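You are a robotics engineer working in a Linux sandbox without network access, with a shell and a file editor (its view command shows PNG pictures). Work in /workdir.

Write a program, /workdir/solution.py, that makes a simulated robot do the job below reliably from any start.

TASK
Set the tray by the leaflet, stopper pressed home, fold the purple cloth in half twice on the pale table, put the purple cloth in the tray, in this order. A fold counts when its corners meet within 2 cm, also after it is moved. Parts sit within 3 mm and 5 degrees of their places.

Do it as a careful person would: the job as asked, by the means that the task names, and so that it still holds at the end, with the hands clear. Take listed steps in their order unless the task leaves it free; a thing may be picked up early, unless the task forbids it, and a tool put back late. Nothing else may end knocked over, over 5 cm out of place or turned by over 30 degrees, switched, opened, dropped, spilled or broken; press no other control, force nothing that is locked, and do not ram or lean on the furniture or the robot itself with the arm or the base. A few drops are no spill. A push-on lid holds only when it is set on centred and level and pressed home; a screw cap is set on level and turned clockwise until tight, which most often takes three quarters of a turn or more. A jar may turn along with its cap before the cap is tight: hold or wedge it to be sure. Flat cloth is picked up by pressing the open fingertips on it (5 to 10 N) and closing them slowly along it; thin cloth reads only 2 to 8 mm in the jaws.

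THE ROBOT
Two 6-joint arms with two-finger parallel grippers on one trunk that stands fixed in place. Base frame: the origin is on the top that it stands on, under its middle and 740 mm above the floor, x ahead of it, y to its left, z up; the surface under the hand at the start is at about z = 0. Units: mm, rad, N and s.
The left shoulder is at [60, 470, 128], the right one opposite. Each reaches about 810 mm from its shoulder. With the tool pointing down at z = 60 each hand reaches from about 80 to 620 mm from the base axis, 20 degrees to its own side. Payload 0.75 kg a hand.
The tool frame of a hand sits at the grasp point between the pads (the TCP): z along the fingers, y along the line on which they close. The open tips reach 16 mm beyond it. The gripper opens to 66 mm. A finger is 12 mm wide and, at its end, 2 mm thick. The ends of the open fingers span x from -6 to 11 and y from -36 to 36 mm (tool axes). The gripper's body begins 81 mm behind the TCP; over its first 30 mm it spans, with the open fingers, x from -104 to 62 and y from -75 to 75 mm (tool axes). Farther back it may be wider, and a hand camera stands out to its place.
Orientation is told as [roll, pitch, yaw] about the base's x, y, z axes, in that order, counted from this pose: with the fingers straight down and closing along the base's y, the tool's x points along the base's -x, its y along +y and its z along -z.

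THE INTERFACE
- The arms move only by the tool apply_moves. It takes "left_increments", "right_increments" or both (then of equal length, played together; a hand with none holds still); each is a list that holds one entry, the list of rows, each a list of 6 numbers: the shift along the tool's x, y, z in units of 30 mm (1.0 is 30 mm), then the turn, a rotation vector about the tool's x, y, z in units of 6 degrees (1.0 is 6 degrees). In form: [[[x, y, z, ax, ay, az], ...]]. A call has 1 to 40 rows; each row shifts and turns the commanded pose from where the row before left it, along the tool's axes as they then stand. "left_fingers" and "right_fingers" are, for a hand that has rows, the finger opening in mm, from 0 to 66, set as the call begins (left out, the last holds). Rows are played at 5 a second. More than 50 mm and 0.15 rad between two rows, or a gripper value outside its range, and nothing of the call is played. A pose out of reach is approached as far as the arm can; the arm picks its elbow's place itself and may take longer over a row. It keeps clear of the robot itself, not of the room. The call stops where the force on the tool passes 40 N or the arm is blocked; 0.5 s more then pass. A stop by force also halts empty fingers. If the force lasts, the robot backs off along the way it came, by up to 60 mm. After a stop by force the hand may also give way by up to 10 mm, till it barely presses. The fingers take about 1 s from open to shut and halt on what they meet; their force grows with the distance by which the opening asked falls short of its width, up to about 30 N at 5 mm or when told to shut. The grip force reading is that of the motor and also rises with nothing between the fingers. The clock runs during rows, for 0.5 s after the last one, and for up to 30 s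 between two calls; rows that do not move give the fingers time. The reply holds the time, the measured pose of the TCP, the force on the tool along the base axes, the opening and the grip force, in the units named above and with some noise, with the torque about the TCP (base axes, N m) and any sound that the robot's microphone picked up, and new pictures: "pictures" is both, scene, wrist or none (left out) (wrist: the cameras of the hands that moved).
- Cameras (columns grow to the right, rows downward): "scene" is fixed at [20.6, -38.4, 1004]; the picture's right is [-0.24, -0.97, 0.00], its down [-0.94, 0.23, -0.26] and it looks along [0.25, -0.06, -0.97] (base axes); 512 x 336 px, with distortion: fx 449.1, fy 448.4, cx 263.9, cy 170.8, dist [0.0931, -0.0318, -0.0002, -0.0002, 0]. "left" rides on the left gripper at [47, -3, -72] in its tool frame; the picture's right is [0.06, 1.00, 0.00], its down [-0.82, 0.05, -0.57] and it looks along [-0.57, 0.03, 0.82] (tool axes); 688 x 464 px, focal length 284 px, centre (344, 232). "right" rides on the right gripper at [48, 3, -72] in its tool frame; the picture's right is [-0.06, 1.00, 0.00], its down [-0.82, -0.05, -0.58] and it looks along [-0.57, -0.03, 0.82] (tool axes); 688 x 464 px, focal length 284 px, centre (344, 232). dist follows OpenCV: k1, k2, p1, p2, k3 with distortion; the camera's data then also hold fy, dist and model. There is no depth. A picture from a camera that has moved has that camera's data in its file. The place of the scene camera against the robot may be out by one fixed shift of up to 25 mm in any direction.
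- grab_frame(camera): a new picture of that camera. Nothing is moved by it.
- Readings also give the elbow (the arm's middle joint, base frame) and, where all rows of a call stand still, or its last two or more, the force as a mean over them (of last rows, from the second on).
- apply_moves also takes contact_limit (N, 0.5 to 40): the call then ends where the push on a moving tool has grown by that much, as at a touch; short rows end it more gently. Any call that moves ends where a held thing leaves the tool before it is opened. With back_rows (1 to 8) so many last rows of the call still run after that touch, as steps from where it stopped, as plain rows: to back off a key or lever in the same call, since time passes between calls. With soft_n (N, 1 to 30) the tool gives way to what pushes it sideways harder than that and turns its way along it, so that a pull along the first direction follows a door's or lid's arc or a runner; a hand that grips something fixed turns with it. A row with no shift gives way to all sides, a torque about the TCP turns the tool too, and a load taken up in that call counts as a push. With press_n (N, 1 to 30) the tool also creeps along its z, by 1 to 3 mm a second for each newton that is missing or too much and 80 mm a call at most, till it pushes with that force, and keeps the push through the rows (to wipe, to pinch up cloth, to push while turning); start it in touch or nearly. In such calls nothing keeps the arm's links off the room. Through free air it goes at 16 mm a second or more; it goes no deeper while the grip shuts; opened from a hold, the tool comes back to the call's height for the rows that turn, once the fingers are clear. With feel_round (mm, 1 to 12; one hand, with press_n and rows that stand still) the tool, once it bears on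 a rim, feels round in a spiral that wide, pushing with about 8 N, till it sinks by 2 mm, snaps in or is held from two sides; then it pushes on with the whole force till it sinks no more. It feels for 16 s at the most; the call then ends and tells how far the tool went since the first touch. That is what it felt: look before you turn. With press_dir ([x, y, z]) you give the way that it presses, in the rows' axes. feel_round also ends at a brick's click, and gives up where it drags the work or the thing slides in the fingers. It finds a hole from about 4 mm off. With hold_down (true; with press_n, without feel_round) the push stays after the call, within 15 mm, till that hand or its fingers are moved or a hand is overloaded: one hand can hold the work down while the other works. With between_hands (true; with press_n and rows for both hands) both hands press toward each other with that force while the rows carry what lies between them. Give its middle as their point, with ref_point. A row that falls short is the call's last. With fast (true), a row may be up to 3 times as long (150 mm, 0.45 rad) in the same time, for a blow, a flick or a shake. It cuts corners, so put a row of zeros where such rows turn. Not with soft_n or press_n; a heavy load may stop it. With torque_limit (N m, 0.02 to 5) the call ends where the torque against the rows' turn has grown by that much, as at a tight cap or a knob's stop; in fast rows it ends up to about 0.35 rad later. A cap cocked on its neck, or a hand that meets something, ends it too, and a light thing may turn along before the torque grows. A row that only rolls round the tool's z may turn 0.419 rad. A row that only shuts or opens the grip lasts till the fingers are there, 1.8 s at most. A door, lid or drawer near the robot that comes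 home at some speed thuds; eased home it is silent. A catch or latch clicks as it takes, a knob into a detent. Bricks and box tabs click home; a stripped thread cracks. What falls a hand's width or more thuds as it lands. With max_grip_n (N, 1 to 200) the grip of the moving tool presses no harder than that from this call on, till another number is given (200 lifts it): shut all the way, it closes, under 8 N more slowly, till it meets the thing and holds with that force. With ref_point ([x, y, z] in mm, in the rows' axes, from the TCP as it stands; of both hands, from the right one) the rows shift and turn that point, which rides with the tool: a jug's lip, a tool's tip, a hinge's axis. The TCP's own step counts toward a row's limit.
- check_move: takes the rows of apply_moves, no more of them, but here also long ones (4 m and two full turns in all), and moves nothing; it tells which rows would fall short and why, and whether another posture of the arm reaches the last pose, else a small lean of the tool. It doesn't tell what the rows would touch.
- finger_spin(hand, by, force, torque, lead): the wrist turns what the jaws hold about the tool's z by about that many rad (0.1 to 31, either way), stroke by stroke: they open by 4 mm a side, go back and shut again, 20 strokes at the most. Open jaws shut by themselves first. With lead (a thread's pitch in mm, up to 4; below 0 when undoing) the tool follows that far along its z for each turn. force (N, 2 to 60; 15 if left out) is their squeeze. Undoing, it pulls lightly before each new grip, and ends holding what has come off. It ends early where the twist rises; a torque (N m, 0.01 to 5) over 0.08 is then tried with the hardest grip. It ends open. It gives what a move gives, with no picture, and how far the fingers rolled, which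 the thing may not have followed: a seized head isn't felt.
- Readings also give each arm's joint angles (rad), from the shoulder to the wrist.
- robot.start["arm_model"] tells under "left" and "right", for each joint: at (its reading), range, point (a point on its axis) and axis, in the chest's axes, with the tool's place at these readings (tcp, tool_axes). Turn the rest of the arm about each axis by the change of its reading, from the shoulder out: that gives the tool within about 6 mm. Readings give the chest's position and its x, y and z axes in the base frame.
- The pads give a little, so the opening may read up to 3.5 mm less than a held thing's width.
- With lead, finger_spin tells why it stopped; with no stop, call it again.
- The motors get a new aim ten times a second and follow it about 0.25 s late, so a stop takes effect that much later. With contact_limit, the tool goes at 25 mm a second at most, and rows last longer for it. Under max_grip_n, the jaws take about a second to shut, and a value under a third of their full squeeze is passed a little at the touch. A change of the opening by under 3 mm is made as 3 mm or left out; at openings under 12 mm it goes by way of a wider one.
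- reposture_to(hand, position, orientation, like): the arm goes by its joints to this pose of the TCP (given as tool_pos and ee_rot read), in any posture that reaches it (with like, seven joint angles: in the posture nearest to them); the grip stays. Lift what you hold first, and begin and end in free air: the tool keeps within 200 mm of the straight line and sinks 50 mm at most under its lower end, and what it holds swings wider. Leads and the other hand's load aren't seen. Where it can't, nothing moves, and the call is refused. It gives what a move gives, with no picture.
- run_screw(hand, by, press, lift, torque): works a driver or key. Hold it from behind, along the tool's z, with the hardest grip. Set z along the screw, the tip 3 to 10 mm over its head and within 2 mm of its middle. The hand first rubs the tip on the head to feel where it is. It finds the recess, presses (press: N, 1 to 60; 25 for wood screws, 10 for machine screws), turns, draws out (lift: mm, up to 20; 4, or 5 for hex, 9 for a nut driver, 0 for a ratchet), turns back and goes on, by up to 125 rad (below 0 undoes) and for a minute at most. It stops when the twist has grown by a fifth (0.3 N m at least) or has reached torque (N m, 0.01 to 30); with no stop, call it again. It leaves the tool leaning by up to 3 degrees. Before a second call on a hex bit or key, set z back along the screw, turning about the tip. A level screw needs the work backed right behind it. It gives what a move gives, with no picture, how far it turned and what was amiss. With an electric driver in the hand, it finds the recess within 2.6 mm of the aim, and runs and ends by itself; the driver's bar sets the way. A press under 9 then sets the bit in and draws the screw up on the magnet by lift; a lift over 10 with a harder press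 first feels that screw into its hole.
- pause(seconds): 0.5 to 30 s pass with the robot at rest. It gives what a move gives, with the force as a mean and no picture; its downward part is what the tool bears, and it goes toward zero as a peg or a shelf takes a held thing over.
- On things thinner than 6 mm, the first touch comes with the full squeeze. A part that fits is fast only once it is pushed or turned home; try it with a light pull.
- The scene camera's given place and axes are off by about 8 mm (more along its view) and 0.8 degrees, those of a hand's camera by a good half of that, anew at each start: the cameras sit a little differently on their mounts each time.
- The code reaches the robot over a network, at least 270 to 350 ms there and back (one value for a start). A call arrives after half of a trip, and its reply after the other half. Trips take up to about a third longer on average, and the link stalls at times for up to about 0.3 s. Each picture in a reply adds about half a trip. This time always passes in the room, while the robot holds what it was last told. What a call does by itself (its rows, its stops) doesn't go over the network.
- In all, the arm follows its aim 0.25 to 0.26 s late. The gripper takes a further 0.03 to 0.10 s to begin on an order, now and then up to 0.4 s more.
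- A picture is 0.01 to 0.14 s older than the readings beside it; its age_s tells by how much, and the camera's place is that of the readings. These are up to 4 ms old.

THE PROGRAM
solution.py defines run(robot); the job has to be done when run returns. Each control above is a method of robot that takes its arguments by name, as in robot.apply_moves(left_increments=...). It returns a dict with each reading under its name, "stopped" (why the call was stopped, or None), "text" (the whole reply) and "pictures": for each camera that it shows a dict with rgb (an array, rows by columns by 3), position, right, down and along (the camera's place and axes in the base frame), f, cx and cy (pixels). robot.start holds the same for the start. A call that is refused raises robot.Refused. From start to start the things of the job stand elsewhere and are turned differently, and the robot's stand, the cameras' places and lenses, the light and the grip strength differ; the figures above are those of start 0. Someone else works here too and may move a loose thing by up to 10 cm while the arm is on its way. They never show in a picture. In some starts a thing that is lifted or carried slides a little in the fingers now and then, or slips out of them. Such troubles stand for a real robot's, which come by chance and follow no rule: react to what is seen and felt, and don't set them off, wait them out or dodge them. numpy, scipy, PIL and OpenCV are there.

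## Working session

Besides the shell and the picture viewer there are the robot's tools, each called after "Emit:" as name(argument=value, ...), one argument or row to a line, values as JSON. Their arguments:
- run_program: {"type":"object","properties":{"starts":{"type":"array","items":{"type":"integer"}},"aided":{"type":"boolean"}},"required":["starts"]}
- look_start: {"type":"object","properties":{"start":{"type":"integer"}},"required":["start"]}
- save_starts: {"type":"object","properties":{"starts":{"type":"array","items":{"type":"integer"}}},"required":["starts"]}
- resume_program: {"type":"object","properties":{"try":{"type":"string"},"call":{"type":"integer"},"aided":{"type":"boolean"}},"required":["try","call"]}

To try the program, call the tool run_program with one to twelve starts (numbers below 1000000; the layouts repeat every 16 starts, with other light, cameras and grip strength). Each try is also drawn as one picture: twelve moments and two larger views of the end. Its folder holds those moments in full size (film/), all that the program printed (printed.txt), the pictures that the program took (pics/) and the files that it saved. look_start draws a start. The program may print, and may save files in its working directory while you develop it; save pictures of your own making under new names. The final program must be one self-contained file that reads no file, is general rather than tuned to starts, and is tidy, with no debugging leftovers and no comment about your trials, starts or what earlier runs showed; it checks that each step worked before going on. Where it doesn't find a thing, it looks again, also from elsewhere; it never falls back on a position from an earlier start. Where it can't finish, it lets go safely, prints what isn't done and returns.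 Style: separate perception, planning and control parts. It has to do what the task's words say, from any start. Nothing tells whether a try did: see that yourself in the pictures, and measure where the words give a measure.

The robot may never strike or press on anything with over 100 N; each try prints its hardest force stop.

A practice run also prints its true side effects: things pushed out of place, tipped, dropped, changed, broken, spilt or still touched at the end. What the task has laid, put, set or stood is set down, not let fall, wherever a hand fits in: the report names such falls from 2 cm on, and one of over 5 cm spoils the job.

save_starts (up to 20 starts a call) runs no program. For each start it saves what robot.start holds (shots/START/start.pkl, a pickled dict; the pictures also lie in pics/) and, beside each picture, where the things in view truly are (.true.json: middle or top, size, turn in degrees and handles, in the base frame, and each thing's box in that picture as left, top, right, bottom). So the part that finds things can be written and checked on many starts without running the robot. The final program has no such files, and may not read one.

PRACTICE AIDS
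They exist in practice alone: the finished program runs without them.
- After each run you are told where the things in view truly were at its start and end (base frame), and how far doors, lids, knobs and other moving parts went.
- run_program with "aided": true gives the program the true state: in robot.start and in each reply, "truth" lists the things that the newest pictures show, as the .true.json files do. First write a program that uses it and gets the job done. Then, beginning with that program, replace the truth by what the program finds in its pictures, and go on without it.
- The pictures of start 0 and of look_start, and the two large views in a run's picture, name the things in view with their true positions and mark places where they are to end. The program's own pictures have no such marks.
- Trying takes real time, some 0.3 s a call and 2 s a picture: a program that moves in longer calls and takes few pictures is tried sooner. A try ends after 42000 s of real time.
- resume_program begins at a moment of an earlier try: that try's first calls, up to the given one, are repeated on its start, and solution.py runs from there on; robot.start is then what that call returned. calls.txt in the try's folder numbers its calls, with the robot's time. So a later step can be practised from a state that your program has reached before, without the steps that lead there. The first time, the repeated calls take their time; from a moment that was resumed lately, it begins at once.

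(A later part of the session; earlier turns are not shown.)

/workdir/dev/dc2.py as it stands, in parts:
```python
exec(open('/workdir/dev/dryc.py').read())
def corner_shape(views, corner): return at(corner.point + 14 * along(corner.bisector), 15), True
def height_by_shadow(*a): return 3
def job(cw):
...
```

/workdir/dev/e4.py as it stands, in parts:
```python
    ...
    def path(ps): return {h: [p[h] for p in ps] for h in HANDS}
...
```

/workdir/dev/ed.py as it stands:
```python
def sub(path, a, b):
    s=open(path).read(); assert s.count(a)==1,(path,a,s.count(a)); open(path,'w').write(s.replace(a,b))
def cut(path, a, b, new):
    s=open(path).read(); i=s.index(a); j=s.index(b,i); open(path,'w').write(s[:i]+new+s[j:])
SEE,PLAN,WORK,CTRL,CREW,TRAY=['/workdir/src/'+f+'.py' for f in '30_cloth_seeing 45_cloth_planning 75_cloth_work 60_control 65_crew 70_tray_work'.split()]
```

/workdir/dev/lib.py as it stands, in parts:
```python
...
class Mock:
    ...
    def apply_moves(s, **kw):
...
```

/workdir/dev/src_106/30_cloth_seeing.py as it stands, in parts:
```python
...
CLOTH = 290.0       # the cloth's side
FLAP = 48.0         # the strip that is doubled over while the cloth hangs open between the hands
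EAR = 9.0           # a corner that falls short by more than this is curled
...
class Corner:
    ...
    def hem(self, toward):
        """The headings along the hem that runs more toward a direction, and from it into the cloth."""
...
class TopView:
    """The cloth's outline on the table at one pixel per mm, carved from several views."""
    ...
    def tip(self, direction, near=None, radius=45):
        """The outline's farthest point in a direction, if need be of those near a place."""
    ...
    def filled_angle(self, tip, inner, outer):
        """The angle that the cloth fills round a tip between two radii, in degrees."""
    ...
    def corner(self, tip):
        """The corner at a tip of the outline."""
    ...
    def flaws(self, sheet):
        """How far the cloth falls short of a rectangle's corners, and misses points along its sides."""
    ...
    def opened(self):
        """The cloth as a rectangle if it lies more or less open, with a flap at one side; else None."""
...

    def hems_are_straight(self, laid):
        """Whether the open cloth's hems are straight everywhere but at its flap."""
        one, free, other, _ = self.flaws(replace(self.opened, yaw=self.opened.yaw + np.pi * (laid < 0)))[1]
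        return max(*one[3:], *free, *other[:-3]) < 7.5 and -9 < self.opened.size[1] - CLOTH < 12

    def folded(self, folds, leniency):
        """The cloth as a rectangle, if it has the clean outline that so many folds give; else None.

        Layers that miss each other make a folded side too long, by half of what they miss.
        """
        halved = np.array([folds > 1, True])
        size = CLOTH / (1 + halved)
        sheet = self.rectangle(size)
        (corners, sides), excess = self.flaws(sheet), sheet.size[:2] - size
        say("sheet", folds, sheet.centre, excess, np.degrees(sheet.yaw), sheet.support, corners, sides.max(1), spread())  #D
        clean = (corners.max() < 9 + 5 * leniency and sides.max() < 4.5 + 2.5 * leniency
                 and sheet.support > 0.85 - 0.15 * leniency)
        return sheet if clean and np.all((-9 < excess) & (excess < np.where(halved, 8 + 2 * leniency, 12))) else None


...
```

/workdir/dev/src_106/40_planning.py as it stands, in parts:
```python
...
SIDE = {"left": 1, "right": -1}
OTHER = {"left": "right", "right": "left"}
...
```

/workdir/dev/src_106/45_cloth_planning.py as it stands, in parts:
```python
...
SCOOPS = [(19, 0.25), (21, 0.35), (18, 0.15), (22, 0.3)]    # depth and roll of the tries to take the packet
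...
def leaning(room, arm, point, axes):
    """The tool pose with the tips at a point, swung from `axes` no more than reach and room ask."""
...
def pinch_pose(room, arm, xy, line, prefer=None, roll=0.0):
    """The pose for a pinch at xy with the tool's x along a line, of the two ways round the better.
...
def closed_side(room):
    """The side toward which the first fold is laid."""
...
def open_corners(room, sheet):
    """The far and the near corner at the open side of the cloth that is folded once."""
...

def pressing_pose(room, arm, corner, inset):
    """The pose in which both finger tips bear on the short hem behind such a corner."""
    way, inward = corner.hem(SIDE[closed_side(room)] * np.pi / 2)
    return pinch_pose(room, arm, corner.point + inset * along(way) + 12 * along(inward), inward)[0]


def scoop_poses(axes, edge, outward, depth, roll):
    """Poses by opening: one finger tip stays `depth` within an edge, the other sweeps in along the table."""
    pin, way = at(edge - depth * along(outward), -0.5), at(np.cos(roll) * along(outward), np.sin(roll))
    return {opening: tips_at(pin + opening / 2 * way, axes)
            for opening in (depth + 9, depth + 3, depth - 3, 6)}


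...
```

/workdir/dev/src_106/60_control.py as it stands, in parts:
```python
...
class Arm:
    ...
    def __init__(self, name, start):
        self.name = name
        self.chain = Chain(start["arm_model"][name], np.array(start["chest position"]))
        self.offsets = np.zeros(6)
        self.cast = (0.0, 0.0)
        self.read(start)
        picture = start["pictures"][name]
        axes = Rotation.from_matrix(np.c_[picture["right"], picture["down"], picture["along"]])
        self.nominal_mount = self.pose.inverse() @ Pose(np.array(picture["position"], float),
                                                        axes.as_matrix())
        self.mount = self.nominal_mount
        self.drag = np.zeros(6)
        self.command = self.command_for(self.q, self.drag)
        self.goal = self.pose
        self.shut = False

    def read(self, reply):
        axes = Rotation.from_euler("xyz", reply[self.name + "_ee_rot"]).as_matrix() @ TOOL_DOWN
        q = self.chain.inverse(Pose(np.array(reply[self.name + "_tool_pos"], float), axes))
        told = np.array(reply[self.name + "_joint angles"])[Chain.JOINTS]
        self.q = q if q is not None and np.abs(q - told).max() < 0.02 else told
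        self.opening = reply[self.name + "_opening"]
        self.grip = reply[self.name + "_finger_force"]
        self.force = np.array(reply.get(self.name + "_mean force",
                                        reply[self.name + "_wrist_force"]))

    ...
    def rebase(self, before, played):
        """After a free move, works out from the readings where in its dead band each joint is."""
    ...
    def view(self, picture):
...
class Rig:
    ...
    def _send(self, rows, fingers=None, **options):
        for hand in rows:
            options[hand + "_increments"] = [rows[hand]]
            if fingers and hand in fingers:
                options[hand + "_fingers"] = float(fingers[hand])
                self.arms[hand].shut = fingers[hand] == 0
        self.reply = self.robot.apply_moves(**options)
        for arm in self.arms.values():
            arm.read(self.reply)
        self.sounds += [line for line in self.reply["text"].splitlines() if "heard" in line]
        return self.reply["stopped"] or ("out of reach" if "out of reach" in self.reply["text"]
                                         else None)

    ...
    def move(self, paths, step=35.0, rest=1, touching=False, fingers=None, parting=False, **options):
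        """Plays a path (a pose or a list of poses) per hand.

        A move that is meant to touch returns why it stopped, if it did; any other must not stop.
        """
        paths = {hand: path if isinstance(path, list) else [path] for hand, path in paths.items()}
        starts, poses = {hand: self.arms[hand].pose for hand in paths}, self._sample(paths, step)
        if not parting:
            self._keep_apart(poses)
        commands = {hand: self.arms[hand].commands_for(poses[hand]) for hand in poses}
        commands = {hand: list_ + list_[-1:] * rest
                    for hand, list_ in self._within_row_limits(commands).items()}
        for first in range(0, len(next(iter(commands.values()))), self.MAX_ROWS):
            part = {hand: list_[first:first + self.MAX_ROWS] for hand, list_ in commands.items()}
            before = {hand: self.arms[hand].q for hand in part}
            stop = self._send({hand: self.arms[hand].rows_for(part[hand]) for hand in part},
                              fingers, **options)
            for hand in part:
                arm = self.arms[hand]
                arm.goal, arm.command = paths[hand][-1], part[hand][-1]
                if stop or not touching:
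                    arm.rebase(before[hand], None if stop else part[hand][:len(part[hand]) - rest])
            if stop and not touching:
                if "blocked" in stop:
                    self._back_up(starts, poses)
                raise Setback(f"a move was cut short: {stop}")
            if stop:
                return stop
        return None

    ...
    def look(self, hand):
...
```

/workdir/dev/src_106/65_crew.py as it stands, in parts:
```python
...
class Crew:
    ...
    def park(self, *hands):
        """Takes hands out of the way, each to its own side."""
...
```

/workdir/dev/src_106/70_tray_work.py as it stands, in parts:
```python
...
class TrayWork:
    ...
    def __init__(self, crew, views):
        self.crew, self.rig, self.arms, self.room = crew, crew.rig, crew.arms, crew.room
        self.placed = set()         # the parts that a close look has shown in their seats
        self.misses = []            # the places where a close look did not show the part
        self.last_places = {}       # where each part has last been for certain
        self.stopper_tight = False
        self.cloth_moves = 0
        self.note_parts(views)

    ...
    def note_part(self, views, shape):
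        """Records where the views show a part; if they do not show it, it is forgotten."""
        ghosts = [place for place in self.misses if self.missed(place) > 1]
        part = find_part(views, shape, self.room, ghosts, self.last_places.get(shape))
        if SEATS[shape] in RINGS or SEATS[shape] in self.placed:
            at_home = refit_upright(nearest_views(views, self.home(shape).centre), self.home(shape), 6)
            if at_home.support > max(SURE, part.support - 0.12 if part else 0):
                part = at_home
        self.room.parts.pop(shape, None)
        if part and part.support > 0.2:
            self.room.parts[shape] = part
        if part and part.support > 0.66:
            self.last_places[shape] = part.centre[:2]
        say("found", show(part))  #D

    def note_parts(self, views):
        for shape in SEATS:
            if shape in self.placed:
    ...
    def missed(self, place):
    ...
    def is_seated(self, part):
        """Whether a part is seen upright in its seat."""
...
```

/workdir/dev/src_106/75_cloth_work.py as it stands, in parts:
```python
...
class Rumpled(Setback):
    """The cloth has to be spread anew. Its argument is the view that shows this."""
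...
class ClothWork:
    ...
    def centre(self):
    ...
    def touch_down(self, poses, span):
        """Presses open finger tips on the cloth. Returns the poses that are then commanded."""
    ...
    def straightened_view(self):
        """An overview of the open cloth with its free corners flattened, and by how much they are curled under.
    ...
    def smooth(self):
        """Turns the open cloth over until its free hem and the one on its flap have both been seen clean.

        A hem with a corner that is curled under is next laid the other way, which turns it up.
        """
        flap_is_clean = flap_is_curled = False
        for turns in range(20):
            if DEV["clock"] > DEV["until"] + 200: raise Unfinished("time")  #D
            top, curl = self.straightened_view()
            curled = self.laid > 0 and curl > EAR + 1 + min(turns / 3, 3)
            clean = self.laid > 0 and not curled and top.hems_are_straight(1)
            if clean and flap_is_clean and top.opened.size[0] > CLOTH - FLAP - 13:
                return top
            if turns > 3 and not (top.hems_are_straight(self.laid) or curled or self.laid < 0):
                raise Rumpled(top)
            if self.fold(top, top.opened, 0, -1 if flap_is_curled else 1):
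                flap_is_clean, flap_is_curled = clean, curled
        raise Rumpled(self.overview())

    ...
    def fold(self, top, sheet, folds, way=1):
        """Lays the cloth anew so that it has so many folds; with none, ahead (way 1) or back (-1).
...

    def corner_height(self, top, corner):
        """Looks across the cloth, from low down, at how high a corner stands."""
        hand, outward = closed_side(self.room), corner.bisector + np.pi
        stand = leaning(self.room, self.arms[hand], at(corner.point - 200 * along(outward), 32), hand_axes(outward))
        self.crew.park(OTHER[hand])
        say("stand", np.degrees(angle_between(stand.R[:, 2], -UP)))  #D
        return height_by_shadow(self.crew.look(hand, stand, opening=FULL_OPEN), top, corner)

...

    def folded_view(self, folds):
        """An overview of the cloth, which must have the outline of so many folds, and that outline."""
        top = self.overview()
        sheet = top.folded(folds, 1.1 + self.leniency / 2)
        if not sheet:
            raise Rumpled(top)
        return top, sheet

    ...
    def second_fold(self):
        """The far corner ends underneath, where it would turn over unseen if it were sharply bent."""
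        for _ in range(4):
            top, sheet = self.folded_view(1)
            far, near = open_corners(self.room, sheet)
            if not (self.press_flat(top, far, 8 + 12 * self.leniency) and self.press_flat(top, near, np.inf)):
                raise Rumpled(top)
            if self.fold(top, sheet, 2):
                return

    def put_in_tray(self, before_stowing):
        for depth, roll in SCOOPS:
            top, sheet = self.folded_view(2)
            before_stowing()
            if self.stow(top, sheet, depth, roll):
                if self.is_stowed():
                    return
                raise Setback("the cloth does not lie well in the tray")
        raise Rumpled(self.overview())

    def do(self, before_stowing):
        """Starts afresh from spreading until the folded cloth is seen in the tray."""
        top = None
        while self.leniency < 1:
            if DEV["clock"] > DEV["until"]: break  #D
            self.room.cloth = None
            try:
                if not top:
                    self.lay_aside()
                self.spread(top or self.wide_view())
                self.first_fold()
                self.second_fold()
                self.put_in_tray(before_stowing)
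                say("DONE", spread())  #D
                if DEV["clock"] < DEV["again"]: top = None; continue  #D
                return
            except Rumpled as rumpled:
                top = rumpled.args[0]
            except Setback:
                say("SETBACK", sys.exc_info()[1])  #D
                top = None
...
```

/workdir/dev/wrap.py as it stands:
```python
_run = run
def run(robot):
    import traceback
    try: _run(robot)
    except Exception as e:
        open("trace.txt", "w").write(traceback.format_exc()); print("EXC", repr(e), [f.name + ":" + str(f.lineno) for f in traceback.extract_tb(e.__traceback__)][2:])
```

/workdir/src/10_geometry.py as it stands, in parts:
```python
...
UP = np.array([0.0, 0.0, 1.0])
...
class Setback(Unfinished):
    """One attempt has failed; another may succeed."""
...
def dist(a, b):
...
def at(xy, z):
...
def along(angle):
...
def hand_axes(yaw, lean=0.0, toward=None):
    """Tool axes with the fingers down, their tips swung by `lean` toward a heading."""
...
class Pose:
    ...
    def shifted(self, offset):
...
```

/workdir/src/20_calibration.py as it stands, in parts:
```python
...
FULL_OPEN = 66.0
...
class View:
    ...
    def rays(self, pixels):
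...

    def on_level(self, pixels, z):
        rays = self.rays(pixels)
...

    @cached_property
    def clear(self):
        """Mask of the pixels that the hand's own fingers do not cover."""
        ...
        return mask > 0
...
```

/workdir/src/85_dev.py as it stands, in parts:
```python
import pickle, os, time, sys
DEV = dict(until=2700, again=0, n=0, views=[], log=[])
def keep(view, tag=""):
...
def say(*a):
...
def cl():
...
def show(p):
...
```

```bash
cd /workdir && cat > /tmp/e2.py <<'E'
exec(open('/workdir/dev/ed.py').read())
M='/workdir/src/90_main.py'
sub(TRAY,"""            self.last_places[shape] = part.centre[:2]
        say("found", show(part))  #D
""","""            self.last_places[shape] = part.centre[:2]
            if self.missed(part.centre) and self.is_seated(part):
                self.placed.add(shape)
        say("found", show(part))  #D
""")
sub(TRAY,"# the parts that a close look has shown in their seats","# the parts that have clearly been seen in their seats")
cut(SEE,"    def hems_are_straight(","    def folded(",'''    def hems_are_straight(self, slack):
        """Whether the hems of the cloth that has been laid ahead are straight, but for its flap."""
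        one, free, other, _ = self.flaws(self.opened)[1]
        return max(*one[3:], *free, *other[:-3]) < 7.5 + slack and -9 - slack < self.opened.size[1] - CLOTH < 12

''')
sub(SEE,"""        return sheet if clean and np.all((-9 < excess) & (excess < np.where(halved, 8 + 2 * leniency, 12))) else None
""","""        sized = (-6 - 4 * leniency < excess) & (excess < np.where(halved, 8 + 2 * leniency, 12))
        return sheet if clean and sized.all() else None
""")
cut(SEE,"def height_by_shadow(","def corner_shape(",'''def standing_corner(view, top, corner):
    """About how high a corner stands, and whether it is bent up sharply.

    The height follows from how much more of the table it hides from a low camera than from above.
    """
    outward, low = -along(corner.bisector), TopView([view], 0.0)
    foot, shadow = (seen.tip(outward, corner.point, 80) for seen in (top, low))
    height = (shadow - foot) @ outward * view.camera.p[2] / dist(view.camera.p[:2], shadow)
    return height, low.filled_angle(shadow, 12, 25) < 72


''')
cut(WORK,"            top, curl = self.straightened_view()\n","            if self.fold(top, top.opened, 0, -1",'''            top, curl = self.straightened_view()
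            slack = min(turns / 3, 3)
            curled = self.laid > 0 and curl > EAR + 1 + slack
            flat = self.laid > 0 and not curled
            clean = flat and top.hems_are_straight(slack)
            if clean and flap_is_clean and top.opened.size[0] > CLOTH - FLAP - 13:
                return top
            if self.leniency == 1 or turns > 3 and flat and not top.hems_are_straight(7):
                raise Rumpled(top)
''')
cut(WORK,"    def corner_height(","    def folded_view(",'''    def sight_corner(self, top, corner):
        """Looks across the cloth, from low down, at how a corner stands."""
        hand, outward = closed_side(self.room), corner.bisector + np.pi
        stand = leaning(self.room, self.arms[hand], at(corner.point - 200 * along(outward), 32), hand_axes(outward))
        self.crew.park(OTHER[hand])
        return standing_corner(self.crew.look(hand, stand, opening=FULL_OPEN), top, corner)

    def press_flat(self, top, corner, folds, sharpest=np.inf):
        """Presses an open corner that stands up. Returns whether it then lies low.

        A corner that is bent up sharply to more than the height `sharpest` is not worth trying.
        """
        hand, pile = OTHER[closed_side(self.room)], 4 * (folds - 1)
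        height, sharp = self.sight_corner(top, corner)
        say("HEIGHT", height, sharpest, sharp, cl())  #D
        if sharp and height > sharpest:
            return False
        for inset, low in ((34, 7), (42, 10)):
            pose = pressing_pose(self.room, self.arms[hand], corner, inset)
            if pose and height > pile + low:
                self.crew.park(OTHER[hand])
                self.touch_down({hand: pose}, 36)
                self.rig.move({hand: pose.shifted(30 * UP)}, step=10, touching=True)
                self.arms[hand].rebase(None, None)
                height, sharp = self.sight_corner(top, corner)
                say("HEIGHT", height, "pressed", sharp, cl())  #D
        return height < pile + (10 if sharp else 13) + 8 * self.leniency

''')
cut(WORK,"            if not (self.press_flat(top, far,","            before_stowing()",'''            if not (self.press_flat(top, far, 1, 9 + 12 * self.leniency) and self.press_flat(top, near, 1)):
                raise Rumpled(top)
            if self.fold(top, sheet, 2):
                break
        top, sheet = self.folded_view(2)
        if not self.press_flat(top, open_corners(self.room, sheet)[1], 2):
            raise Rumpled(top)

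    def put_in_tray(self, before_stowing):
        for depth, roll in SCOOPS:
            top, sheet = self.folded_view(2)
''')
cut(PLAN,"def pressing_pose(","def scoop_poses(",'''def pressing_pose(room, arm, corner, inset):
    """The pose in which both finger tips bear on the short hem behind such a corner, or None."""
    way, inward = corner.hem(SIDE[closed_side(room)] * np.pi / 2)
    try:
        return pinch_pose(room, arm, corner.point + inset * along(way) + 12 * along(inward), inward)[0]
    except Setback:
        return None


''')
E
python3 /tmp/e2.py && sed -n '/def second_fold/,/def do/p' src/75_cloth_work.py; grep -n "hems_are_straight\|corner_height\|height_by_shadow" src/*.py dev/dc2.py; cat dev/dc2.py; grep -n "sheet 1" -A6 runs/106_start188/log.txt | cut -c1-250; cat src/40_planning.py
```

```text
    def second_fold(self):
        """The far corner ends underneath, where it would turn over unseen if it were sharply bent."""
        for _ in range(4):
            top, sheet = self.folded_view(1)
            far, near = open_corners(self.room, sheet)
            if not (self.press_flat(top, far, 1, 9 + 12 * self.leniency) and self.press_flat(top, near, 1)):
                raise Rumpled(top)
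            if self.fold(top, sheet, 2):
                break
        top, sheet = self.folded_view(2)
        if not self.press_flat(top, open_corners(self.room, sheet)[1], 2):
            raise Rumpled(top)

    def put_in_tray(self, before_stowing):
        for depth, roll in SCOOPS:
            top, sheet = self.folded_view(2)
            before_stowing()
            if self.stow(top, sheet, depth, roll):
                if self.is_stowed():
                    return
                raise Setback("the cloth does not lie well in the tray")
        raise Rumpled(self.overview())

    def do(self, before_stowing):
src/30_cloth_seeing.py:228:    def hems_are_straight(self, slack):
src/75_cloth_work.py:424:            clean = flat and top.hems_are_straight(slack)
src/75_cloth_work.py:427:            if self.leniency == 1 or turns > 3 and flat and not top.hems_are_straight(7):
dev/dc2.py:3:def height_by_shadow(*a): return 3
exec(open('/workdir/dev/dryc.py').read())
def corner_shape(views, corner): return at(corner.point + 14 * along(corner.bisector), 15), True
def height_by_shadow(*a): return 3
def job(cw):
    cw.spread(cw.wide_view())
    for way in (-1, -1, 1, 1):
        top = cw.overview()
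        if way == cw.laid == -1 or way == cw.laid == 1:
            for h, c in top.free_corners(cw.laid).items(): cw.straighten(h, c, 35)
            top = cw.overview()
        cw.fold(top, top.opened, 0, way)
    cw.first_fold(); cw.second_fold(); cw.put_in_tray(lambda: None)
each(job)
272:734 t=2112 sheet 1 [272 -125] [7.5 -6.0] 3.71 0.789 [5.2 7.6 7.6 -0.8] [4.9 6.4 2.0 2.2] TRUE pairs 12 22 max 303
273-735 t=2118 stand 0
274-736 t=2122 HEIGHT 10.9 12.2 cloth (121 -87 1) (129 -67 1) (420 -41 8) (415 -50 1) open 0.49 top 25
275-736 t=2122 SETBACK the left hand cannot pinch at [406. -81.]
276-747 t=2158 SPREAD 1 right [135 -67] True 86 cloth (121 -87 1) (129 -67 1) (420 -41 8) (415 -50 1) open 0.49 top 25
277-754 t=2186 pinch (right) 40 (([1.1 1.1 2.3] 15.5)) 8 (2) (1.6)
278-756 t=2197 holding ((right 1.6 7.1))
# =============================================================================
# Planning: free space, routes, grasps and placements
# =============================================================================

SIDE = {"left": 1, "right": -1}
OTHER = {"left": "right", "right": "left"}


def box_points(xs, ys, zs, step=25.0):
    return lattice(*[np.linspace(a, b, int(np.ceil((b - a) / step)) + 1) for a, b in (xs, ys, zs)])


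HAND_BODY = np.concatenate([box_points((-30, 30), (-75, 75), (-108, -81), 30),
                            box_points((-104, -30), (-23, 23), (-160, -100), 30),
                            box_points((35, 64), (-22, 22), (-110, -68), 30),
                            box_points((-35, 35), (-35, 35), (-230, -120), 70)])
FINGER = np.array([(x, y, z) for z, xs, thick in ((16, (-3, 9), 2), (6, (-4, 12), 8),
                                                  (-6, (-7, 15), 14), (-19, (-13, 16), 21),
                                                  (-32, (-19, 18), 29), (-55, (-30, 30), 29))
                   for x in xs for y in (0, thick)], float)


def finger_points(opening):
    finger = FINGER + (0, opening / 2, 0)
    return np.concatenate([finger, finger * (1, -1, 1)])


def hand_points(opening):
    return np.concatenate([finger_points(opening), HAND_BODY])


def tips_at(point, axes):
    """The tool pose that puts the finger tips at a point."""
    return Pose(np.asarray(point, float) - axes @ TIPS, axes)


def backed_off(pose, by):
    return pose.shifted(-by * pose.R[:, 2])


@dataclass
class Room:
    """What is known to be on the table."""
    leaflet: Leaflet
    tray: Slab = None
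    board: Slab = None
    shirt: Heap = None
    cloth: Heap = None
    parts: dict = field(default_factory=dict)
    awkward: list = field(default_factory=list)     # the grasps that have ended in a setback

    def clearance(self, points, but=(), board=True):
        """The distance of points from everything that a hand must not push, except the table."""
        pole = np.hypot(points[..., 0], points[..., 1]) - np.where(points[..., 2] < 110, 48, 28)
        things = [self.leaflet, board and self.board, self.shirt]
        things += [part for shape, part in self.parts.items() if shape not in but]
        return np.min([pole, self.tray_distance(points)]
                      + [thing.distance(points) for thing in things if thing], axis=0)

    def tray_distance(self, points):
        """The distance of points from the tray's walls and floor."""
        wells = self.compartment, Slab((84, 198, TRAY_FLOOR), self.tray.point(102, 0), self.tray.yaw)
        within, z = -np.min([well.aside(points) for well in wells], axis=0), points[..., 2]
        to_wall = np.hypot(within, np.maximum(z - self.tray.size[2], 0))
        return np.where(within > 0, np.minimum(to_wall, z - TRAY_FLOOR + 2), self.tray.distance(points))

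    @property
    def compartment(self):
        """The tray's large compartment, which is for the cloth."""
        return Slab((198, 198, TRAY_FLOOR), self.tray.point(-45, 0), self.tray.yaw)

    def may_hold(self, points):
        """Whether a part can be at these points."""
        return ((self.leaflet.distance(points) > 5) & (np.hypot(*points.T[:2]) > 58)
                & (self.shirt.distance(points) > -1))

    def level(self, xy):
        """The height of the surface that a part at xy rests on."""
        return max(BOARD_TOP * (self.board.aside(xy) < 0), TRAY_FLOOR * (self.tray.aside(xy) < 0))

    def free_spots(self, xs, ys, but=(), cloth=True):
        """Places on the table with their distance from the nearest thing."""
        spots = lattice(np.arange(*xs, 20.0), np.arange(*ys, 20.0))
        room = self.clearance(at_level(spots, 8), but)
        if cloth and self.cloth:
            room = np.minimum(room, self.cloth.distance(at_level(spots, 8)))
        return spots, room


def pose_merit(room, arm, pose, opening, but, reserve=1.0):
    """Rates a hand's pose and the straight way into it: 0 is ideal, None is not possible.

    A plan keeps a reserve of reach and room, which may be used up when it is carried out.
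    """
    margin = min(arm.margin(pose), arm.margin(backed_off(pose, 60)))
    if margin < 0.05 + 0.04 * reserve:
        return None
    fingers, body = pose.apply(finger_points(opening)), pose.apply(HAND_BODY)
    gap = min(room.clearance(fingers, but).min() + 4, fingers[:, 2].min() + 6,
              room.clearance(body, but).min() - 4, body[:, 2].min() - 4)
    if gap < 4 + 3 * reserve:
        return None
    lean, twist = angle_between(pose.R[:, 2], -UP), abs(wrap(pose.yaw - arm.bearing(pose.p)))
    return min(gap - 22, 0) / 15 + 3 * min(margin - 0.25, 0) - lean - lean ** 2 / 2 - 0.08 * twist


@dataclass
class Grasp:
    pose: Pose
    width: float
    opening: float
    merit: float
    in_cloth: bool


def holds_on(part):
    """Where a part may be held: height on its axis, reach of the tips beyond that, and a penalty.

    A stopper that stands free on its plug tips over unless the pads cover all of its cap.
    """
    if part.shape is STOPPER and part.tilt > 2.4:
        return [(14, 3.5, 0.0)]
    if part.shape is STOPPER:
        return [(16.5, 8.5 if part.tilt < 0.3 and part.foot[2] < 5 else 3.5, 0.0)]
    return {FLASK: [(33, 8, 0.0), (66, 5, 1.0)] + [(33, 0, 2.5)] * (part.tilt > 1),
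            BOWL: [(37, 10, 0.0), (34, 2, 1.0)]}[part.shape]


def grasps(room, arm, part):
    """The ways in which an arm can take a part across its axis, the best first."""
    if abs(part.axis[2]) > 0.7:
        closings = unit(np.cross(at_level(along(np.radians(np.arange(0, 360, 15))), 0), part.axis))
        leans = (0, -0.2, 0.2, -0.4, 0.4, 0.6) if part.axis[2] > 0 else (0, -0.85, -0.78, 0.78, 0.85)
        upright = part.axis * np.sign(part.axis[2])
    else:
        closings = unit(np.cross(UP, part.axis)) * [[1], [-1]]
        leans, upright = np.arange(-0.9, 0.91, 0.15), UP
    found = []
    for (height, depth, penalty), y, lean in itertools.product(holds_on(part), closings, leans):
        z = turn(lean * y) @ -upright
        pose = tips_at(part.point(height) + depth * z, np.c_[np.cross(y, z), y, z])
        width = 2 * float(part.shape.radius_at(height))
        for play, risk in ((20, 0.0), (7, 2.0)):
            opening = min(width + play, FULL_OPEN)
            merit = pose_merit(room, arm, pose, opening, [part.shape])
            if merit is not None:
                gap = room.cloth.distance(pose.apply(finger_points(opening))).min()
                nearness = ramp(gap, 15, 0) * (1 + max(65 - pose.p[2], 0) / 12)
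                risk += sum(dist(backed_off(pose, 80).p, backed_off(other, 80).p) < 15 for other in room.awkward)
                found.append(Grasp(pose, width, opening, merit - penalty - risk - nearness, gap < 4))
                break
    return sorted(found, key=lambda grasp: -grasp.merit)


def holding_pose(held, target, axes):
    """The tool pose nearest to `axes` that brings a held part (in tool axes) to a target."""
    axes = swing(axes @ held.axis, target.axis) @ axes
    return Pose(target.foot - axes @ held.foot, axes)


def placement(room, arm, held, target, opening, reserve=0.0):
    """The best tool pose for setting a held part down at a target, and its merit."""
    best, best_merit, but = None, -np.inf, [held.shape, SEATS[held.shape]]
    first = holding_pose(held, target, TOOL_DOWN).R
    for spin in np.radians(np.arange(0, 360, 15)):
        pose = holding_pose(held, target, turn(spin * target.axis) @ first)
        level = abs(pose.R[2, 1]) < 0.35 - 0.05 * reserve
        merit = pose_merit(room, arm, pose, opening, but, reserve) if level else None
        if (merit is not None and merit > best_merit
                and arm.margin(pose.shifted(90 * UP)) > 0.03 + 0.03 * reserve):
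            best, best_merit = pose, merit
    return best, best_merit


def relay_spots(room, arms, shape):
    """A few free places on the table that both arms reach, the best first."""
    spots, gaps = room.free_spots((130, 460), (-140, 101), [shape])
    far = np.max([np.linalg.norm(spots - arm.chain.shoulder[:2], axis=1) for arm in arms.values()], 0)
    chosen = []
    for k in np.argsort(0.7 * np.maximum(far - 520, 0) - np.minimum(gaps, 105)):
        if gaps[k] > shape.radius + 15 and all(dist(spots[k], other) > 55 for other in chosen):
            chosen.append(spots[k])
    return chosen[:3]


@dataclass
class Move:
    hand: str
    grasp: Grasp
    target: Part
    merit: float


def best_move(room, arms, part, targets, hands=HANDS, steepest=np.pi):
    """The best way to take a part and set it down at one of the targets, or None."""
    choices = [(hand, grasp) for hand in hands for grasp in grasps(room, arms[hand], part)
               if angle_between(grasp.pose.R[:, 2], -part.axis) < steepest]
    choices.sort(key=lambda choice: -choice[1].merit)
    best = None
    for (hand, grasp), target in itertools.product(choices[:110], targets):
        if best and grasp.merit < best.merit + 0.3:
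            break
        pose, merit = placement(room, arms[hand], part.moved(grasp.pose.inverse()), target,
                                grasp.opening, 1.0)
        if pose and (not best or grasp.merit + merit > best.merit + 0.15):
            best = Move(hand, grasp, target, grasp.merit + merit)
    return best


def plan_move(room, arms, part, home):
    """The next move that brings a part nearer to its home, or None.

    Only the right arm reaches the tray. A part that it cannot take from above is first stood up
    between the arms; failing that, it is laid there in a way that lets it be stood up; failing
    that, it is only shifted to where there is room to lay it.
    """
    spots = relay_spots(room, arms, part.shape)
    standing = [Part.resting(part.shape, spot, 0) for spot in spots]
    direct = best_move(room, arms, part, [home], ["right"], 0.45)
    relay = best_move(room, arms, part, standing)
    if direct and (not relay or direct.grasp.merit > relay.grasp.merit - 1.0):
        return direct
    if relay:
        return relay
    lying = [Part.resting(part.shape, spot, 0, at(along(angle), 0))
             for spot in spots for angle in np.radians([-130, -90, -50, 50, 90, 130])]
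    sequels = [best_move(room, arms, target, standing[:1]) for target in lying]
    order = sorted((-sequel.merit, k) for k, sequel in enumerate(sequels) if sequel)

    def laying(source):
        return next(filter(None, (best_move(room, arms, source, [lying[k]]) for _, k in order)), None)

    shifted = (Part.resting(part.shape, spot, 0, part.axis) for spot in spots)
    return laying(part) or best_move(room, arms, part, list(filter(laying, shifted)))


def between(arm, a, b, share):
    """A pose on the straight line from a to b, and the angle between the two.

    The hand turns the way round that its wrist allows.
    """
    roll = 0.0
    qa, qb = arm.joints_for(a), arm.joints_for(b)
    if qa is not None and qb is not None:
        roll = (qb - qa)[5] * arm.chain.signs[5] - (qb - qa)[0] * arm.chain.signs[0]
    tilt = turn_vector(b.R @ turn(-roll * UP) @ a.R.T)
    pose = Pose(a.p + share * (b.p - a.p), turn(share * tilt) @ a.R @ turn(share * roll * UP))
    return pose, abs(roll) + np.linalg.norm(tilt)


def raised(arm, pose, level):
    """The pose lifted to a level, and drawn toward the shoulder if the arm is too short for that."""
    inward = -at(along(arm.bearing(pose.p)), 0)
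    lifted = [pose.shifted(max(level - pose.p[2], 0) * UP + pull * inward) for pull in range(0, 120, 15)]
    return next((pose for pose in lifted if arm.margin(pose) > 0.05), pose)


def sweep(arm, a, b):
    """Poses from a to b that lie on a straight line in the joint angles."""
    qa, qb = arm.joints_for(a) + arm.offsets, arm.joints_for(b) + arm.offsets
    count = int(max(dist(a.p, b.p) / 32, np.abs(qb - qa).sum() / 0.2, between(arm, a, b, 1)[1] / 0.11))
    return [arm.chain.forward(q) for q in np.linspace(qa, qb, count + 2)[1:]]


def route(room, arm, goal, points, but=()):
    """A path up, across and down to a goal: the lowest that keeps points of the tool clear."""
    if arm.margin(goal) < 0.02:
        raise Setback(f"the {arm.name} hand cannot reach {np.round(goal.p)}")
    start, best, best_gap = arm.pose, None, -np.inf
    for level in (0, 60, 90, 120, 150, 180, 210):
        above = raised(arm, start, level)
        across = [above] + sweep(arm, above, raised(arm, goal, level))
        swept = np.array([pose.apply(points) for pose in across])
        soft = room.cloth.distance(swept) if room.cloth else swept[..., 2] - 45
        gap = min(room.clearance(swept, but).min(), swept[..., 2].min(), soft.min())
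        if gap > best_gap + 1:
            best, best_gap = across, gap
        if gap > 15:
            break
    return best[dist(best[0].p, start.p) < 1:] + [goal] * (dist(best[-1].p, goal.p) > 1)
```

```bash
cd /workdir && cat > /tmp/e3.py <<'E'
exec(open('/workdir/dev/ed.py').read())
cut(PLAN,"def pressing_pose(","def scoop_poses(",'''def pressing_pose(room, arms, corner, inset):
    """A hand and its pose in which both finger tips bear on the short hem behind such a corner."""
    closed = closed_side(room)
    way, inward = corner.hem(SIDE[closed] * np.pi / 2)
    spot = corner.point + inset * along(way) + 12 * along(inward)
    try:
        return OTHER[closed], pinch_pose(room, arms[OTHER[closed]], spot, inward)[0]
    except Setback:
        return closed, pinch_pose(room, arms[closed], spot, inward)[0]


''')
sub(WORK,"""        hand, pile = OTHER[closed_side(self.room)], 4 * (folds - 1)
        height, sharp = self.sight_corner(top, corner)
""","""        pile = 4 * (folds - 1)
        height, sharp = self.sight_corner(top, corner)
""")
sub(WORK,"""            pose = pressing_pose(self.room, self.arms[hand], corner, inset)
            if pose and height > pile + low:
""","""            if height > pile + low:
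                hand, pose = pressing_pose(self.room, self.arms, corner, inset)
""")
sub('/workdir/dev/dc2.py',"def height_by_shadow(*a): return 3","def standing_corner(*a): return 12.5, False")
E
python3 /tmp/e3.py && (python3 dev/dc2.py "range(0,16,2)" q > /tmp/o1 2>&1 & python3 dev/dc2.py "range(1,16,2)" q > /tmp/o2 2>&1; wait; cat /tmp/o1 /tmp/o2 | cut -c1-200)
```

```text
0 ok None [275. -35.] 4590 [23, 6] [['put_in_tray', 'stow', 'stroke_down', 'draw_back', ('right', 'tray', array([ 311., -399.,   26.]))]]
2 ok None [275.  -5.] 4568 [22, 10] []
4 ok None [275. -50.] 4610 [23, 7] [['straighten', 'bend_back', 'fingers', ('right', 'tray', array([ 347., -185.,    6.]))]]
6 ok None [275.   5.] 4570 [21, 14] [['first_fold', 'fold', 'drape', 'carry', ('right', 'pole', array([141., -75., 135.]))]]
8 ok None [275.   0.] 4577 [21, 14] [['first_fold', 'fold', 'drape', 'carry', ('right', 'pole', array([141., -79., 160.]))]]
10 ok None [275. -10.] 4572 [22, 7] [['straighten', 'bend_back', 'fingers', ('right', 'tray', array([ 334., -155.,    6.]))]]
12 ok None [275. -60.] 4631 [23, 4] [['spread', 'open_out', 'lay_diagonal', 'release', 'fingers', ('right', 'tray', array([ 406., -221.,   20.]))]]
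14 ok None [270.6 -10. ] 4544 [22, 5] [['second_fold', 'press_flat', 'touch_down', ('right', 'leaf', array([403.,  -2., -34.]))]]
1 ok None [275.  -5.] 4574 [22, 10] []
3 ok None [275. -10.] 4582 [22, 10] []
5 ok None [275. -55.] 4622 [23, 9] []
7 ok None [275.  20.] 4566 [22, 9] []
9 ok None [275.  20.] 4590 [20, 10] [['first_fold', 'fold', 'drape', 'carry', ('right', 'pole', array([141., -59., 173.]))]]
11 ok None [275.  10.] 4587 [20, 8] [['first_fold', 'fold', 'drape', 'carry', ('right', 'pole', array([141., -70., 135.]))]]
13 ok None [275.   0.] 4589 [22, 10] []
15 ok None [275. -10.] 4564 [22, 7] [['straighten', 'bend_back', 'fingers', ('right', 'tray', array([ 338., -152.,    6.]))]]
```

```bash
cd /workdir && python3 make.py final && head -30 solution.py; python3 -m pyflakes solution.py 2>&1 | head; awk 'length>120{print FILENAME": "FNR": "length}' solution.py; grep -n "say(\|keep(\|DEV\|pickle\|sys\.\|print(" solution.py; python3 - <<'E'
import ast,re
s=open('/workdir/solution.py').read(); t=ast.parse(s)
names=[n.name for n in ast.walk(t) if isinstance(n,(ast.FunctionDef,ast.ClassDef))]+[x.id for n in t.body if isinstance(n,ast.Assign) for x in ast.walk(n) if isinstance(x,ast.Name) and isinstance(x.ctx,ast.Store)]
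print('unused',[n for n in set(names) if len(re.findall(r'\b'+n+r'\b',s))<2])
attrs={n.attr for n in ast.walk(t) if isinstance(n,ast.Attribute) and isinstance(n.ctx,ast.Store)}; loads={n.attr for n in ast.walk(t) if isinstance(n,ast.Attribute) and isinstance(n.ctx,ast.Load)}
print('attrs never read',attrs-loads)
for f in ast.walk(t):
    if isinstance(f,ast.FunctionDef):
        st={n.id for n in ast.walk(f) if isinstance(n,ast.Name) and isinstance(n.ctx,ast.Store)}|{a.arg for a in f.args.args}; ld={n.id for n in ast.walk(f) if isinstance(n,ast.Name) and isinstance(n.ctx,ast.Load)}
        if st-ld-{'_','self','cls'}: print(f.name,st-ld-{'_','self'})
E
```

```text
3073 lines
import itertools
from contextlib import suppress
from dataclasses import dataclass, field, replace
from functools import cached_property, lru_cache

import cv2
import numpy as np
from scipy import ndimage
from scipy.spatial import cKDTree
from scipy.spatial.distance import cdist
from scipy.spatial.transform import Rotation

HANDS = ("left", "right")
UP = np.array([0.0, 0.0, 1.0])
TOOL_DOWN = np.diag([-1.0, 1.0, -1.0])


class Unfinished(Exception):
    """A step could not be done, even after looking and trying again."""


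class Setback(Unfinished):
    """One attempt has failed; another may succeed."""


# =============================================================================
# Geometry and kinematics
# =============================================================================

def unit(v):
python3.13: No module named pyflakes
456:    def _keep(self, good):
474:        self._keep(self.errors < 3.5)
3066:        print(f"Not done: {' and '.join(left_to_do)} ({problem}).")
3072:        print(f"The hands could not be parked ({problem}).")
unused ['on_level', '__matmul__']
attrs never read {'goal', 'grip'}
```

```bash
cd /workdir && cat > dev/s2t.py <<'E'
import glob,re,os,numpy as np,sys
rows=[]
for d in sorted(glob.glob('/workdir/runs/*_start*')):
    if int(d.split('/')[-1][:3])<int(sys.argv[1]) or not os.path.exists(d+'/log.txt'): continue
    prev=None
    for l in open(d+'/log.txt'):
        w=l.split()
        if len(w)<4: continue
        c=np.array([[int(v) for v in m] for m in re.findall(r'\((-?\d+) (-?\d+) (-?\d+)\)',l)])
        if w[2] in('overview','tray') and len(c)==4: prev=(w[2],c)
        if w[2]=='sheet' and w[3]=='2' and prev and 'TRUE' in l:
            br=[[float(x) for x in b.split()] for b in re.findall(r'\[([-\d. ]+)\]',l)]; c=prev[1]
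            D=np.linalg.norm(c[:,None]-c,axis=2); D2=np.linalg.norm((c[:,None]-c)[...,:2],axis=2)
            adj=max(D[i,(i+1)%4] for i in range(4)); sup=float(l.split(']')[2].split()[1])
            if D.max()<70: rows.append((prev[0],D.max(),f"{d.split('/')[-1]}@{w[0]} ex {br[1][0]:.0f},{br[1][1]:.0f} sup {sup:.2f} c {' '.join('%.0f'%x for x in br[2])} s {' '.join('%.0f'%x for x in br[3])} | 3D {D.max():.0f} adj {adj:.0f} 2D {D2.max():.0f} dz {np.ptp(c[:,2])}"))
for r in sorted(rows): print(r[0][:4],r[2])
E
python3 dev/s2t.py 83
```

```text
over 104_start174@389 ex 5,1 sup 0.91 c 7 8 2 3 s 3 2 2 2 | 3D 10 adj 9 2D 10 dz 3
over 106_start185@317 ex 4,5 sup 0.95 c 3 6 7 4 s 2 3 2 2 | 3D 12 adj 10 2D 11 dz 6
over 104_start162@608 ex 6,2 sup 0.96 c 3 6 6 4 s 2 2 3 2 | 3D 12 adj 11 2D 11 dz 7
over 090_start152@277 ex 6,4 sup 0.98 c 3 3 3 4 s 2 2 2 2 | 3D 12 adj 9 2D 11 dz 5
over 090_start144@344 ex 6,2 sup 0.87 c 4 4 11 6 s 2 2 5 4 | 3D 14 adj 14 2D 14 dz 1
over 086_start102@222 ex 8,2 sup 0.90 c 5 7 10 5 s 2 2 2 2 | 3D 15 adj 12 2D 13 dz 11
over 090_start157@299 ex 6,2 sup 0.96 c 3 3 5 6 s 2 2 2 2 | 3D 15 adj 11 2D 15 dz 4
over 106_start179@1057 ex 5,1 sup 0.92 c 6 4 6 2 s 4 2 2 2 | 3D 15 adj 15 2D 11 dz 13
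over 097_start147@34 ex 8,6 sup 0.94 c 5 5 5 4 s 2 3 2 2 | 3D 16 adj 16 2D 9 dz 15
over 106_start186@366 ex 6,-2 sup 0.92 c 4 9 4 6 s 2 2 2 2 | 3D 17 adj 17 2D 17 dz 2
over 090_start140@276 ex 8,-0 sup 0.89 c 2 5 7 6 s 3 2 2 3 | 3D 18 adj 15 2D 18 dz 5
over 090_start129@400 ex 7,0 sup 0.93 c 4 5 8 5 s 2 2 2 2 | 3D 19 adj 16 2D 18 dz 9
over 106_start180@936 ex 8,0 sup 0.88 c 5 5 9 5 s 2 2 3 4 | 3D 21 adj 21 2D 21 dz 6
over 099_start147@40 ex 8,6 sup 0.93 c 5 4 6 4 s 2 3 3 2 | 3D 24 adj 24 2D 24 dz 18
over 096_start147@68 ex 8,6 sup 0.94 c 6 4 4 2 s 2 3 2 2 | 3D 25 adj 25 2D 25 dz 14
over 101_start147@33 ex 8,4 sup 0.94 c 4 4 4 3 s 2 2 3 2 | 3D 26 adj 26 2D 26 dz 15
over 100_start147@31 ex 7,4 sup 0.93 c 3 5 4 5 s 2 3 5 2 | 3D 26 adj 26 2D 26 dz 19
over 098_start147@31 ex 7,5 sup 0.94 c 5 4 3 6 s 2 3 3 2 | 3D 27 adj 27 2D 27 dz 19
over 098_start147@43 ex 6,6 sup 0.95 c 5 4 3 7 s 2 3 2 2 | 3D 28 adj 27 2D 28 dz 14
over 091_start147@56 ex 10,4 sup 0.89 c 7 6 7 3 s 2 3 3 2 | 3D 28 adj 25 2D 27 dz 10
over 106_start176@412 ex 8,0 sup 0.81 c 2 6 9 7 s 7 2 4 3 | 3D 30 adj 30 2D 22 dz 28
over 106_start180@733 ex 10,0 sup 0.81 c 8 10 11 -0 s 3 6 2 3 | 3D 32 adj 22 2D 31 dz 5
over 092_start147@73 ex 8,5 sup 0.91 c 7 7 4 5 s 2 3 4 2 | 3D 35 adj 33 2D 35 dz 14
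over 104_start175@524 ex 17,1 sup 0.75 c 8 13 19 6 s 2 8 2 4 | 3D 40 adj 40 2D 40 dz 8
over 106_start180@601 ex 23,6 sup 0.63 c 5 26 16 22 s 3 12 9 6 | 3D 48 adj 44 2D 47 dz 6
tray 104_start174@416 ex 2,2 sup 0.95 c 1 1 -1 -1 s 2 2 2 3 | 3D 7 adj 7 2D 7 dz 3
tray 106_start185@344 ex 2,2 sup 0.96 c 0 4 -1 1 s 2 2 2 2 | 3D 9 adj 9 2D 7 dz 6
tray 090_start152@303 ex 3,3 sup 0.95 c 1 1 2 2 s 2 2 2 3 | 3D 10 adj 10 2D 9 dz 6
tray 090_start144@373 ex 3,6 sup 0.92 c 5 6 2 4 s 2 3 3 2 | 3D 11 adj 11 2D 11 dz 3
tray 104_start162@635 ex 2,2 sup 0.96 c -1 4 -0 2 s 2 2 2 2 | 3D 11 adj 11 2D 8 dz 8
tray 090_start129@426 ex 2,4 sup 0.97 c 2 4 3 2 s 2 2 2 2 | 3D 12 adj 10 2D 12 dz 4
tray 086_start102@246 ex 2,2 sup 0.94 c -1 4 -1 2 s 2 3 2 2 | 3D 13 adj 13 2D 10 dz 11
tray 106_start186@393 ex 4,6 sup 0.93 c 5 2 3 3 s 3 2 2 2 | 3D 13 adj 13 2D 13 dz 3
tray 090_start157@327 ex 2,3 sup 0.96 c 3 3 3 2 s 2 2 2 2 | 3D 14 adj 10 2D 13 dz 5
tray 106_start179@1082 ex 2,3 sup 0.95 c 1 5 -0 3 s 2 2 2 3 | 3D 16 adj 16 2D 9 dz 13
tray 090_start140@301 ex 0,6 sup 0.89 c 6 7 -0 1 s 3 2 2 2 | 3D 16 adj 12 2D 16 dz 7
tray 106_start176@439 ex 2,4 sup 0.92 c 3 5 3 3 s 2 3 4 3 | 3D 17 adj 16 2D 13 dz 15
tray 098_start147@69 ex 4,4 sup 0.95 c 4 5 3 3 s 2 1 2 3 | 3D 18 adj 18 2D 12 dz 15
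tray 106_start180@961 ex 1,6 sup 0.95 c 5 5 2 2 s 2 2 2 2 | 3D 19 adj 19 2D 18 dz 7
tray 096_start147@93 ex 2,13 sup 0.73 c 12 -1 4 -0 s 14 4 6 3 | 3D 24 adj 24 2D 24 dz 14
tray 106_start180@758 ex 2,3 sup 0.53 c 2 4 59 67 s 2 37 67 45 | 3D 42 adj 41 2D 42 dz 0
```

```bash
cd /workdir && cat > /tmp/e4.py <<'E'
exec(open('/workdir/dev/ed.py').read())
G='/workdir/src/10_geometry.py'; C='/workdir/src/20_calibration.py'; M='/workdir/src/90_main.py'
sub(G,"import itertools\n",'''"""Sets the tray by the leaflet, folds the purple cloth in half twice and lays it in the tray.

Perception works from the two hand cameras, which first calibrate the arms by what they both see.
Planning chooses grasps, routes and ways of laying the cloth within a map of the table.
Control carries these out; it looks or feels after each step, and tries again if that has failed.

Lengths are in mm and angles in rad, in the base frame unless said otherwise.
"""

import itertools
''')
cut(C,"    def on_level(","    @cached_property\n    def clear","")
sub(CTRL,"        self.goal = self.pose\n","")
sub(CTRL,"""        self.grip = reply[self.name + "_finger_force"]\n""","""        self.grip = reply[self.name + "_finger_force"]  #D\n""")
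sub(CTRL,"arm.goal, arm.command = paths[hand][-1], part[hand][-1]","arm.command = part[hand][-1]")
sub(CTRL,"""        self.reply = self.robot.apply_moves(**options)
""","""        try:
            self.reply = self.robot.apply_moves(**options)
        except self.robot.Refused as refusal:
            raise Setback(f"a move was refused: {refusal}") from refusal
""")
sub(WORK,"top.folded(folds, 1.1 + self.leniency / 2)","top.folded(folds, 1.1 + self.leniency / 2 if folds == 1 else 0.4 + self.leniency)")
sub(WORK,"pile + (10 if sharp else 13) + 8 * self.leniency","pile + 11 + 8 * self.leniency")
sub(WORK,"""        while self.leniency < 1:
            if DEV""","""        for _ in range(60):
            if self.leniency == 1:
                break
            if DEV""")
sub('/workdir/src/85_dev.py',"until=2700","until=2200")
sub(WORK,'DEV["until"] + 200','DEV["until"] + 100')
E
python3 /tmp/e4.py && python3 dev/dc2.py "[12]" q && python3 dev/dry.py "[2,7]" none && python3 make.py light && rm -rf dev/src_107 && cp -r src dev/src_107
cat > /tmp/mon.sh <<'E'
for i in $(seq 1 240); do echo "$(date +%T) $(free -m | awk '/Mem/{print $3,$7}') $(ps -eo rss,comm | awk '/python/{n++; if($1>m)m=$1} END{print n, m/1024}')"; sleep 30; done > /tmp/mon.txt
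E
nohup setsid sh /tmp/mon.sh >/dev/null 2>&1 & df -h /workdir | tail -1
```

```text
12 EXC Rumpled(<x.TopView object at 0x7f53a3cbff50>) ['second_fold:3055']
== layout 2
  ok rows 968 t 8
== layout 7
  move cloth
  ok rows 1082 t 11
3241 lines
/dev/vda        252G   20G   62G  25% /
```

```bash
cd /workdir && sed -i 's/def standing_corner(\*a): return 12.5, False/HS = itertools.cycle([16, 15, 5])\ndef standing_corner(*a): return next(HS), False/' dev/dc2.py && python3 dev/dc2.py "[12,7]" q | cut -c1-200; python3 make.py light; grep -c "lru_cache" solution.py; grep -n "until=" solution.py; pgrep -f mon.sh || (nohup setsid sh /tmp/mon.sh >/dev/null 2>&1 &)
```

```text
12 ok None [275. -60.] 4750 [23, 5] [['spread', 'open_out', 'lay_diagonal', 'release', 'fingers', ('right', 'tray', array([ 406., -221.,   20.]))]]
7 ok None [275.  20.] 4672 [21, 9] [['first_fold', 'fold', 'drape', 'carry', ('right', 'pole', array([140., -59., 173.]))]]
3241 lines
3
3101:DEV = dict(until=2200, again=0, n=0, views=[], log=[])
```

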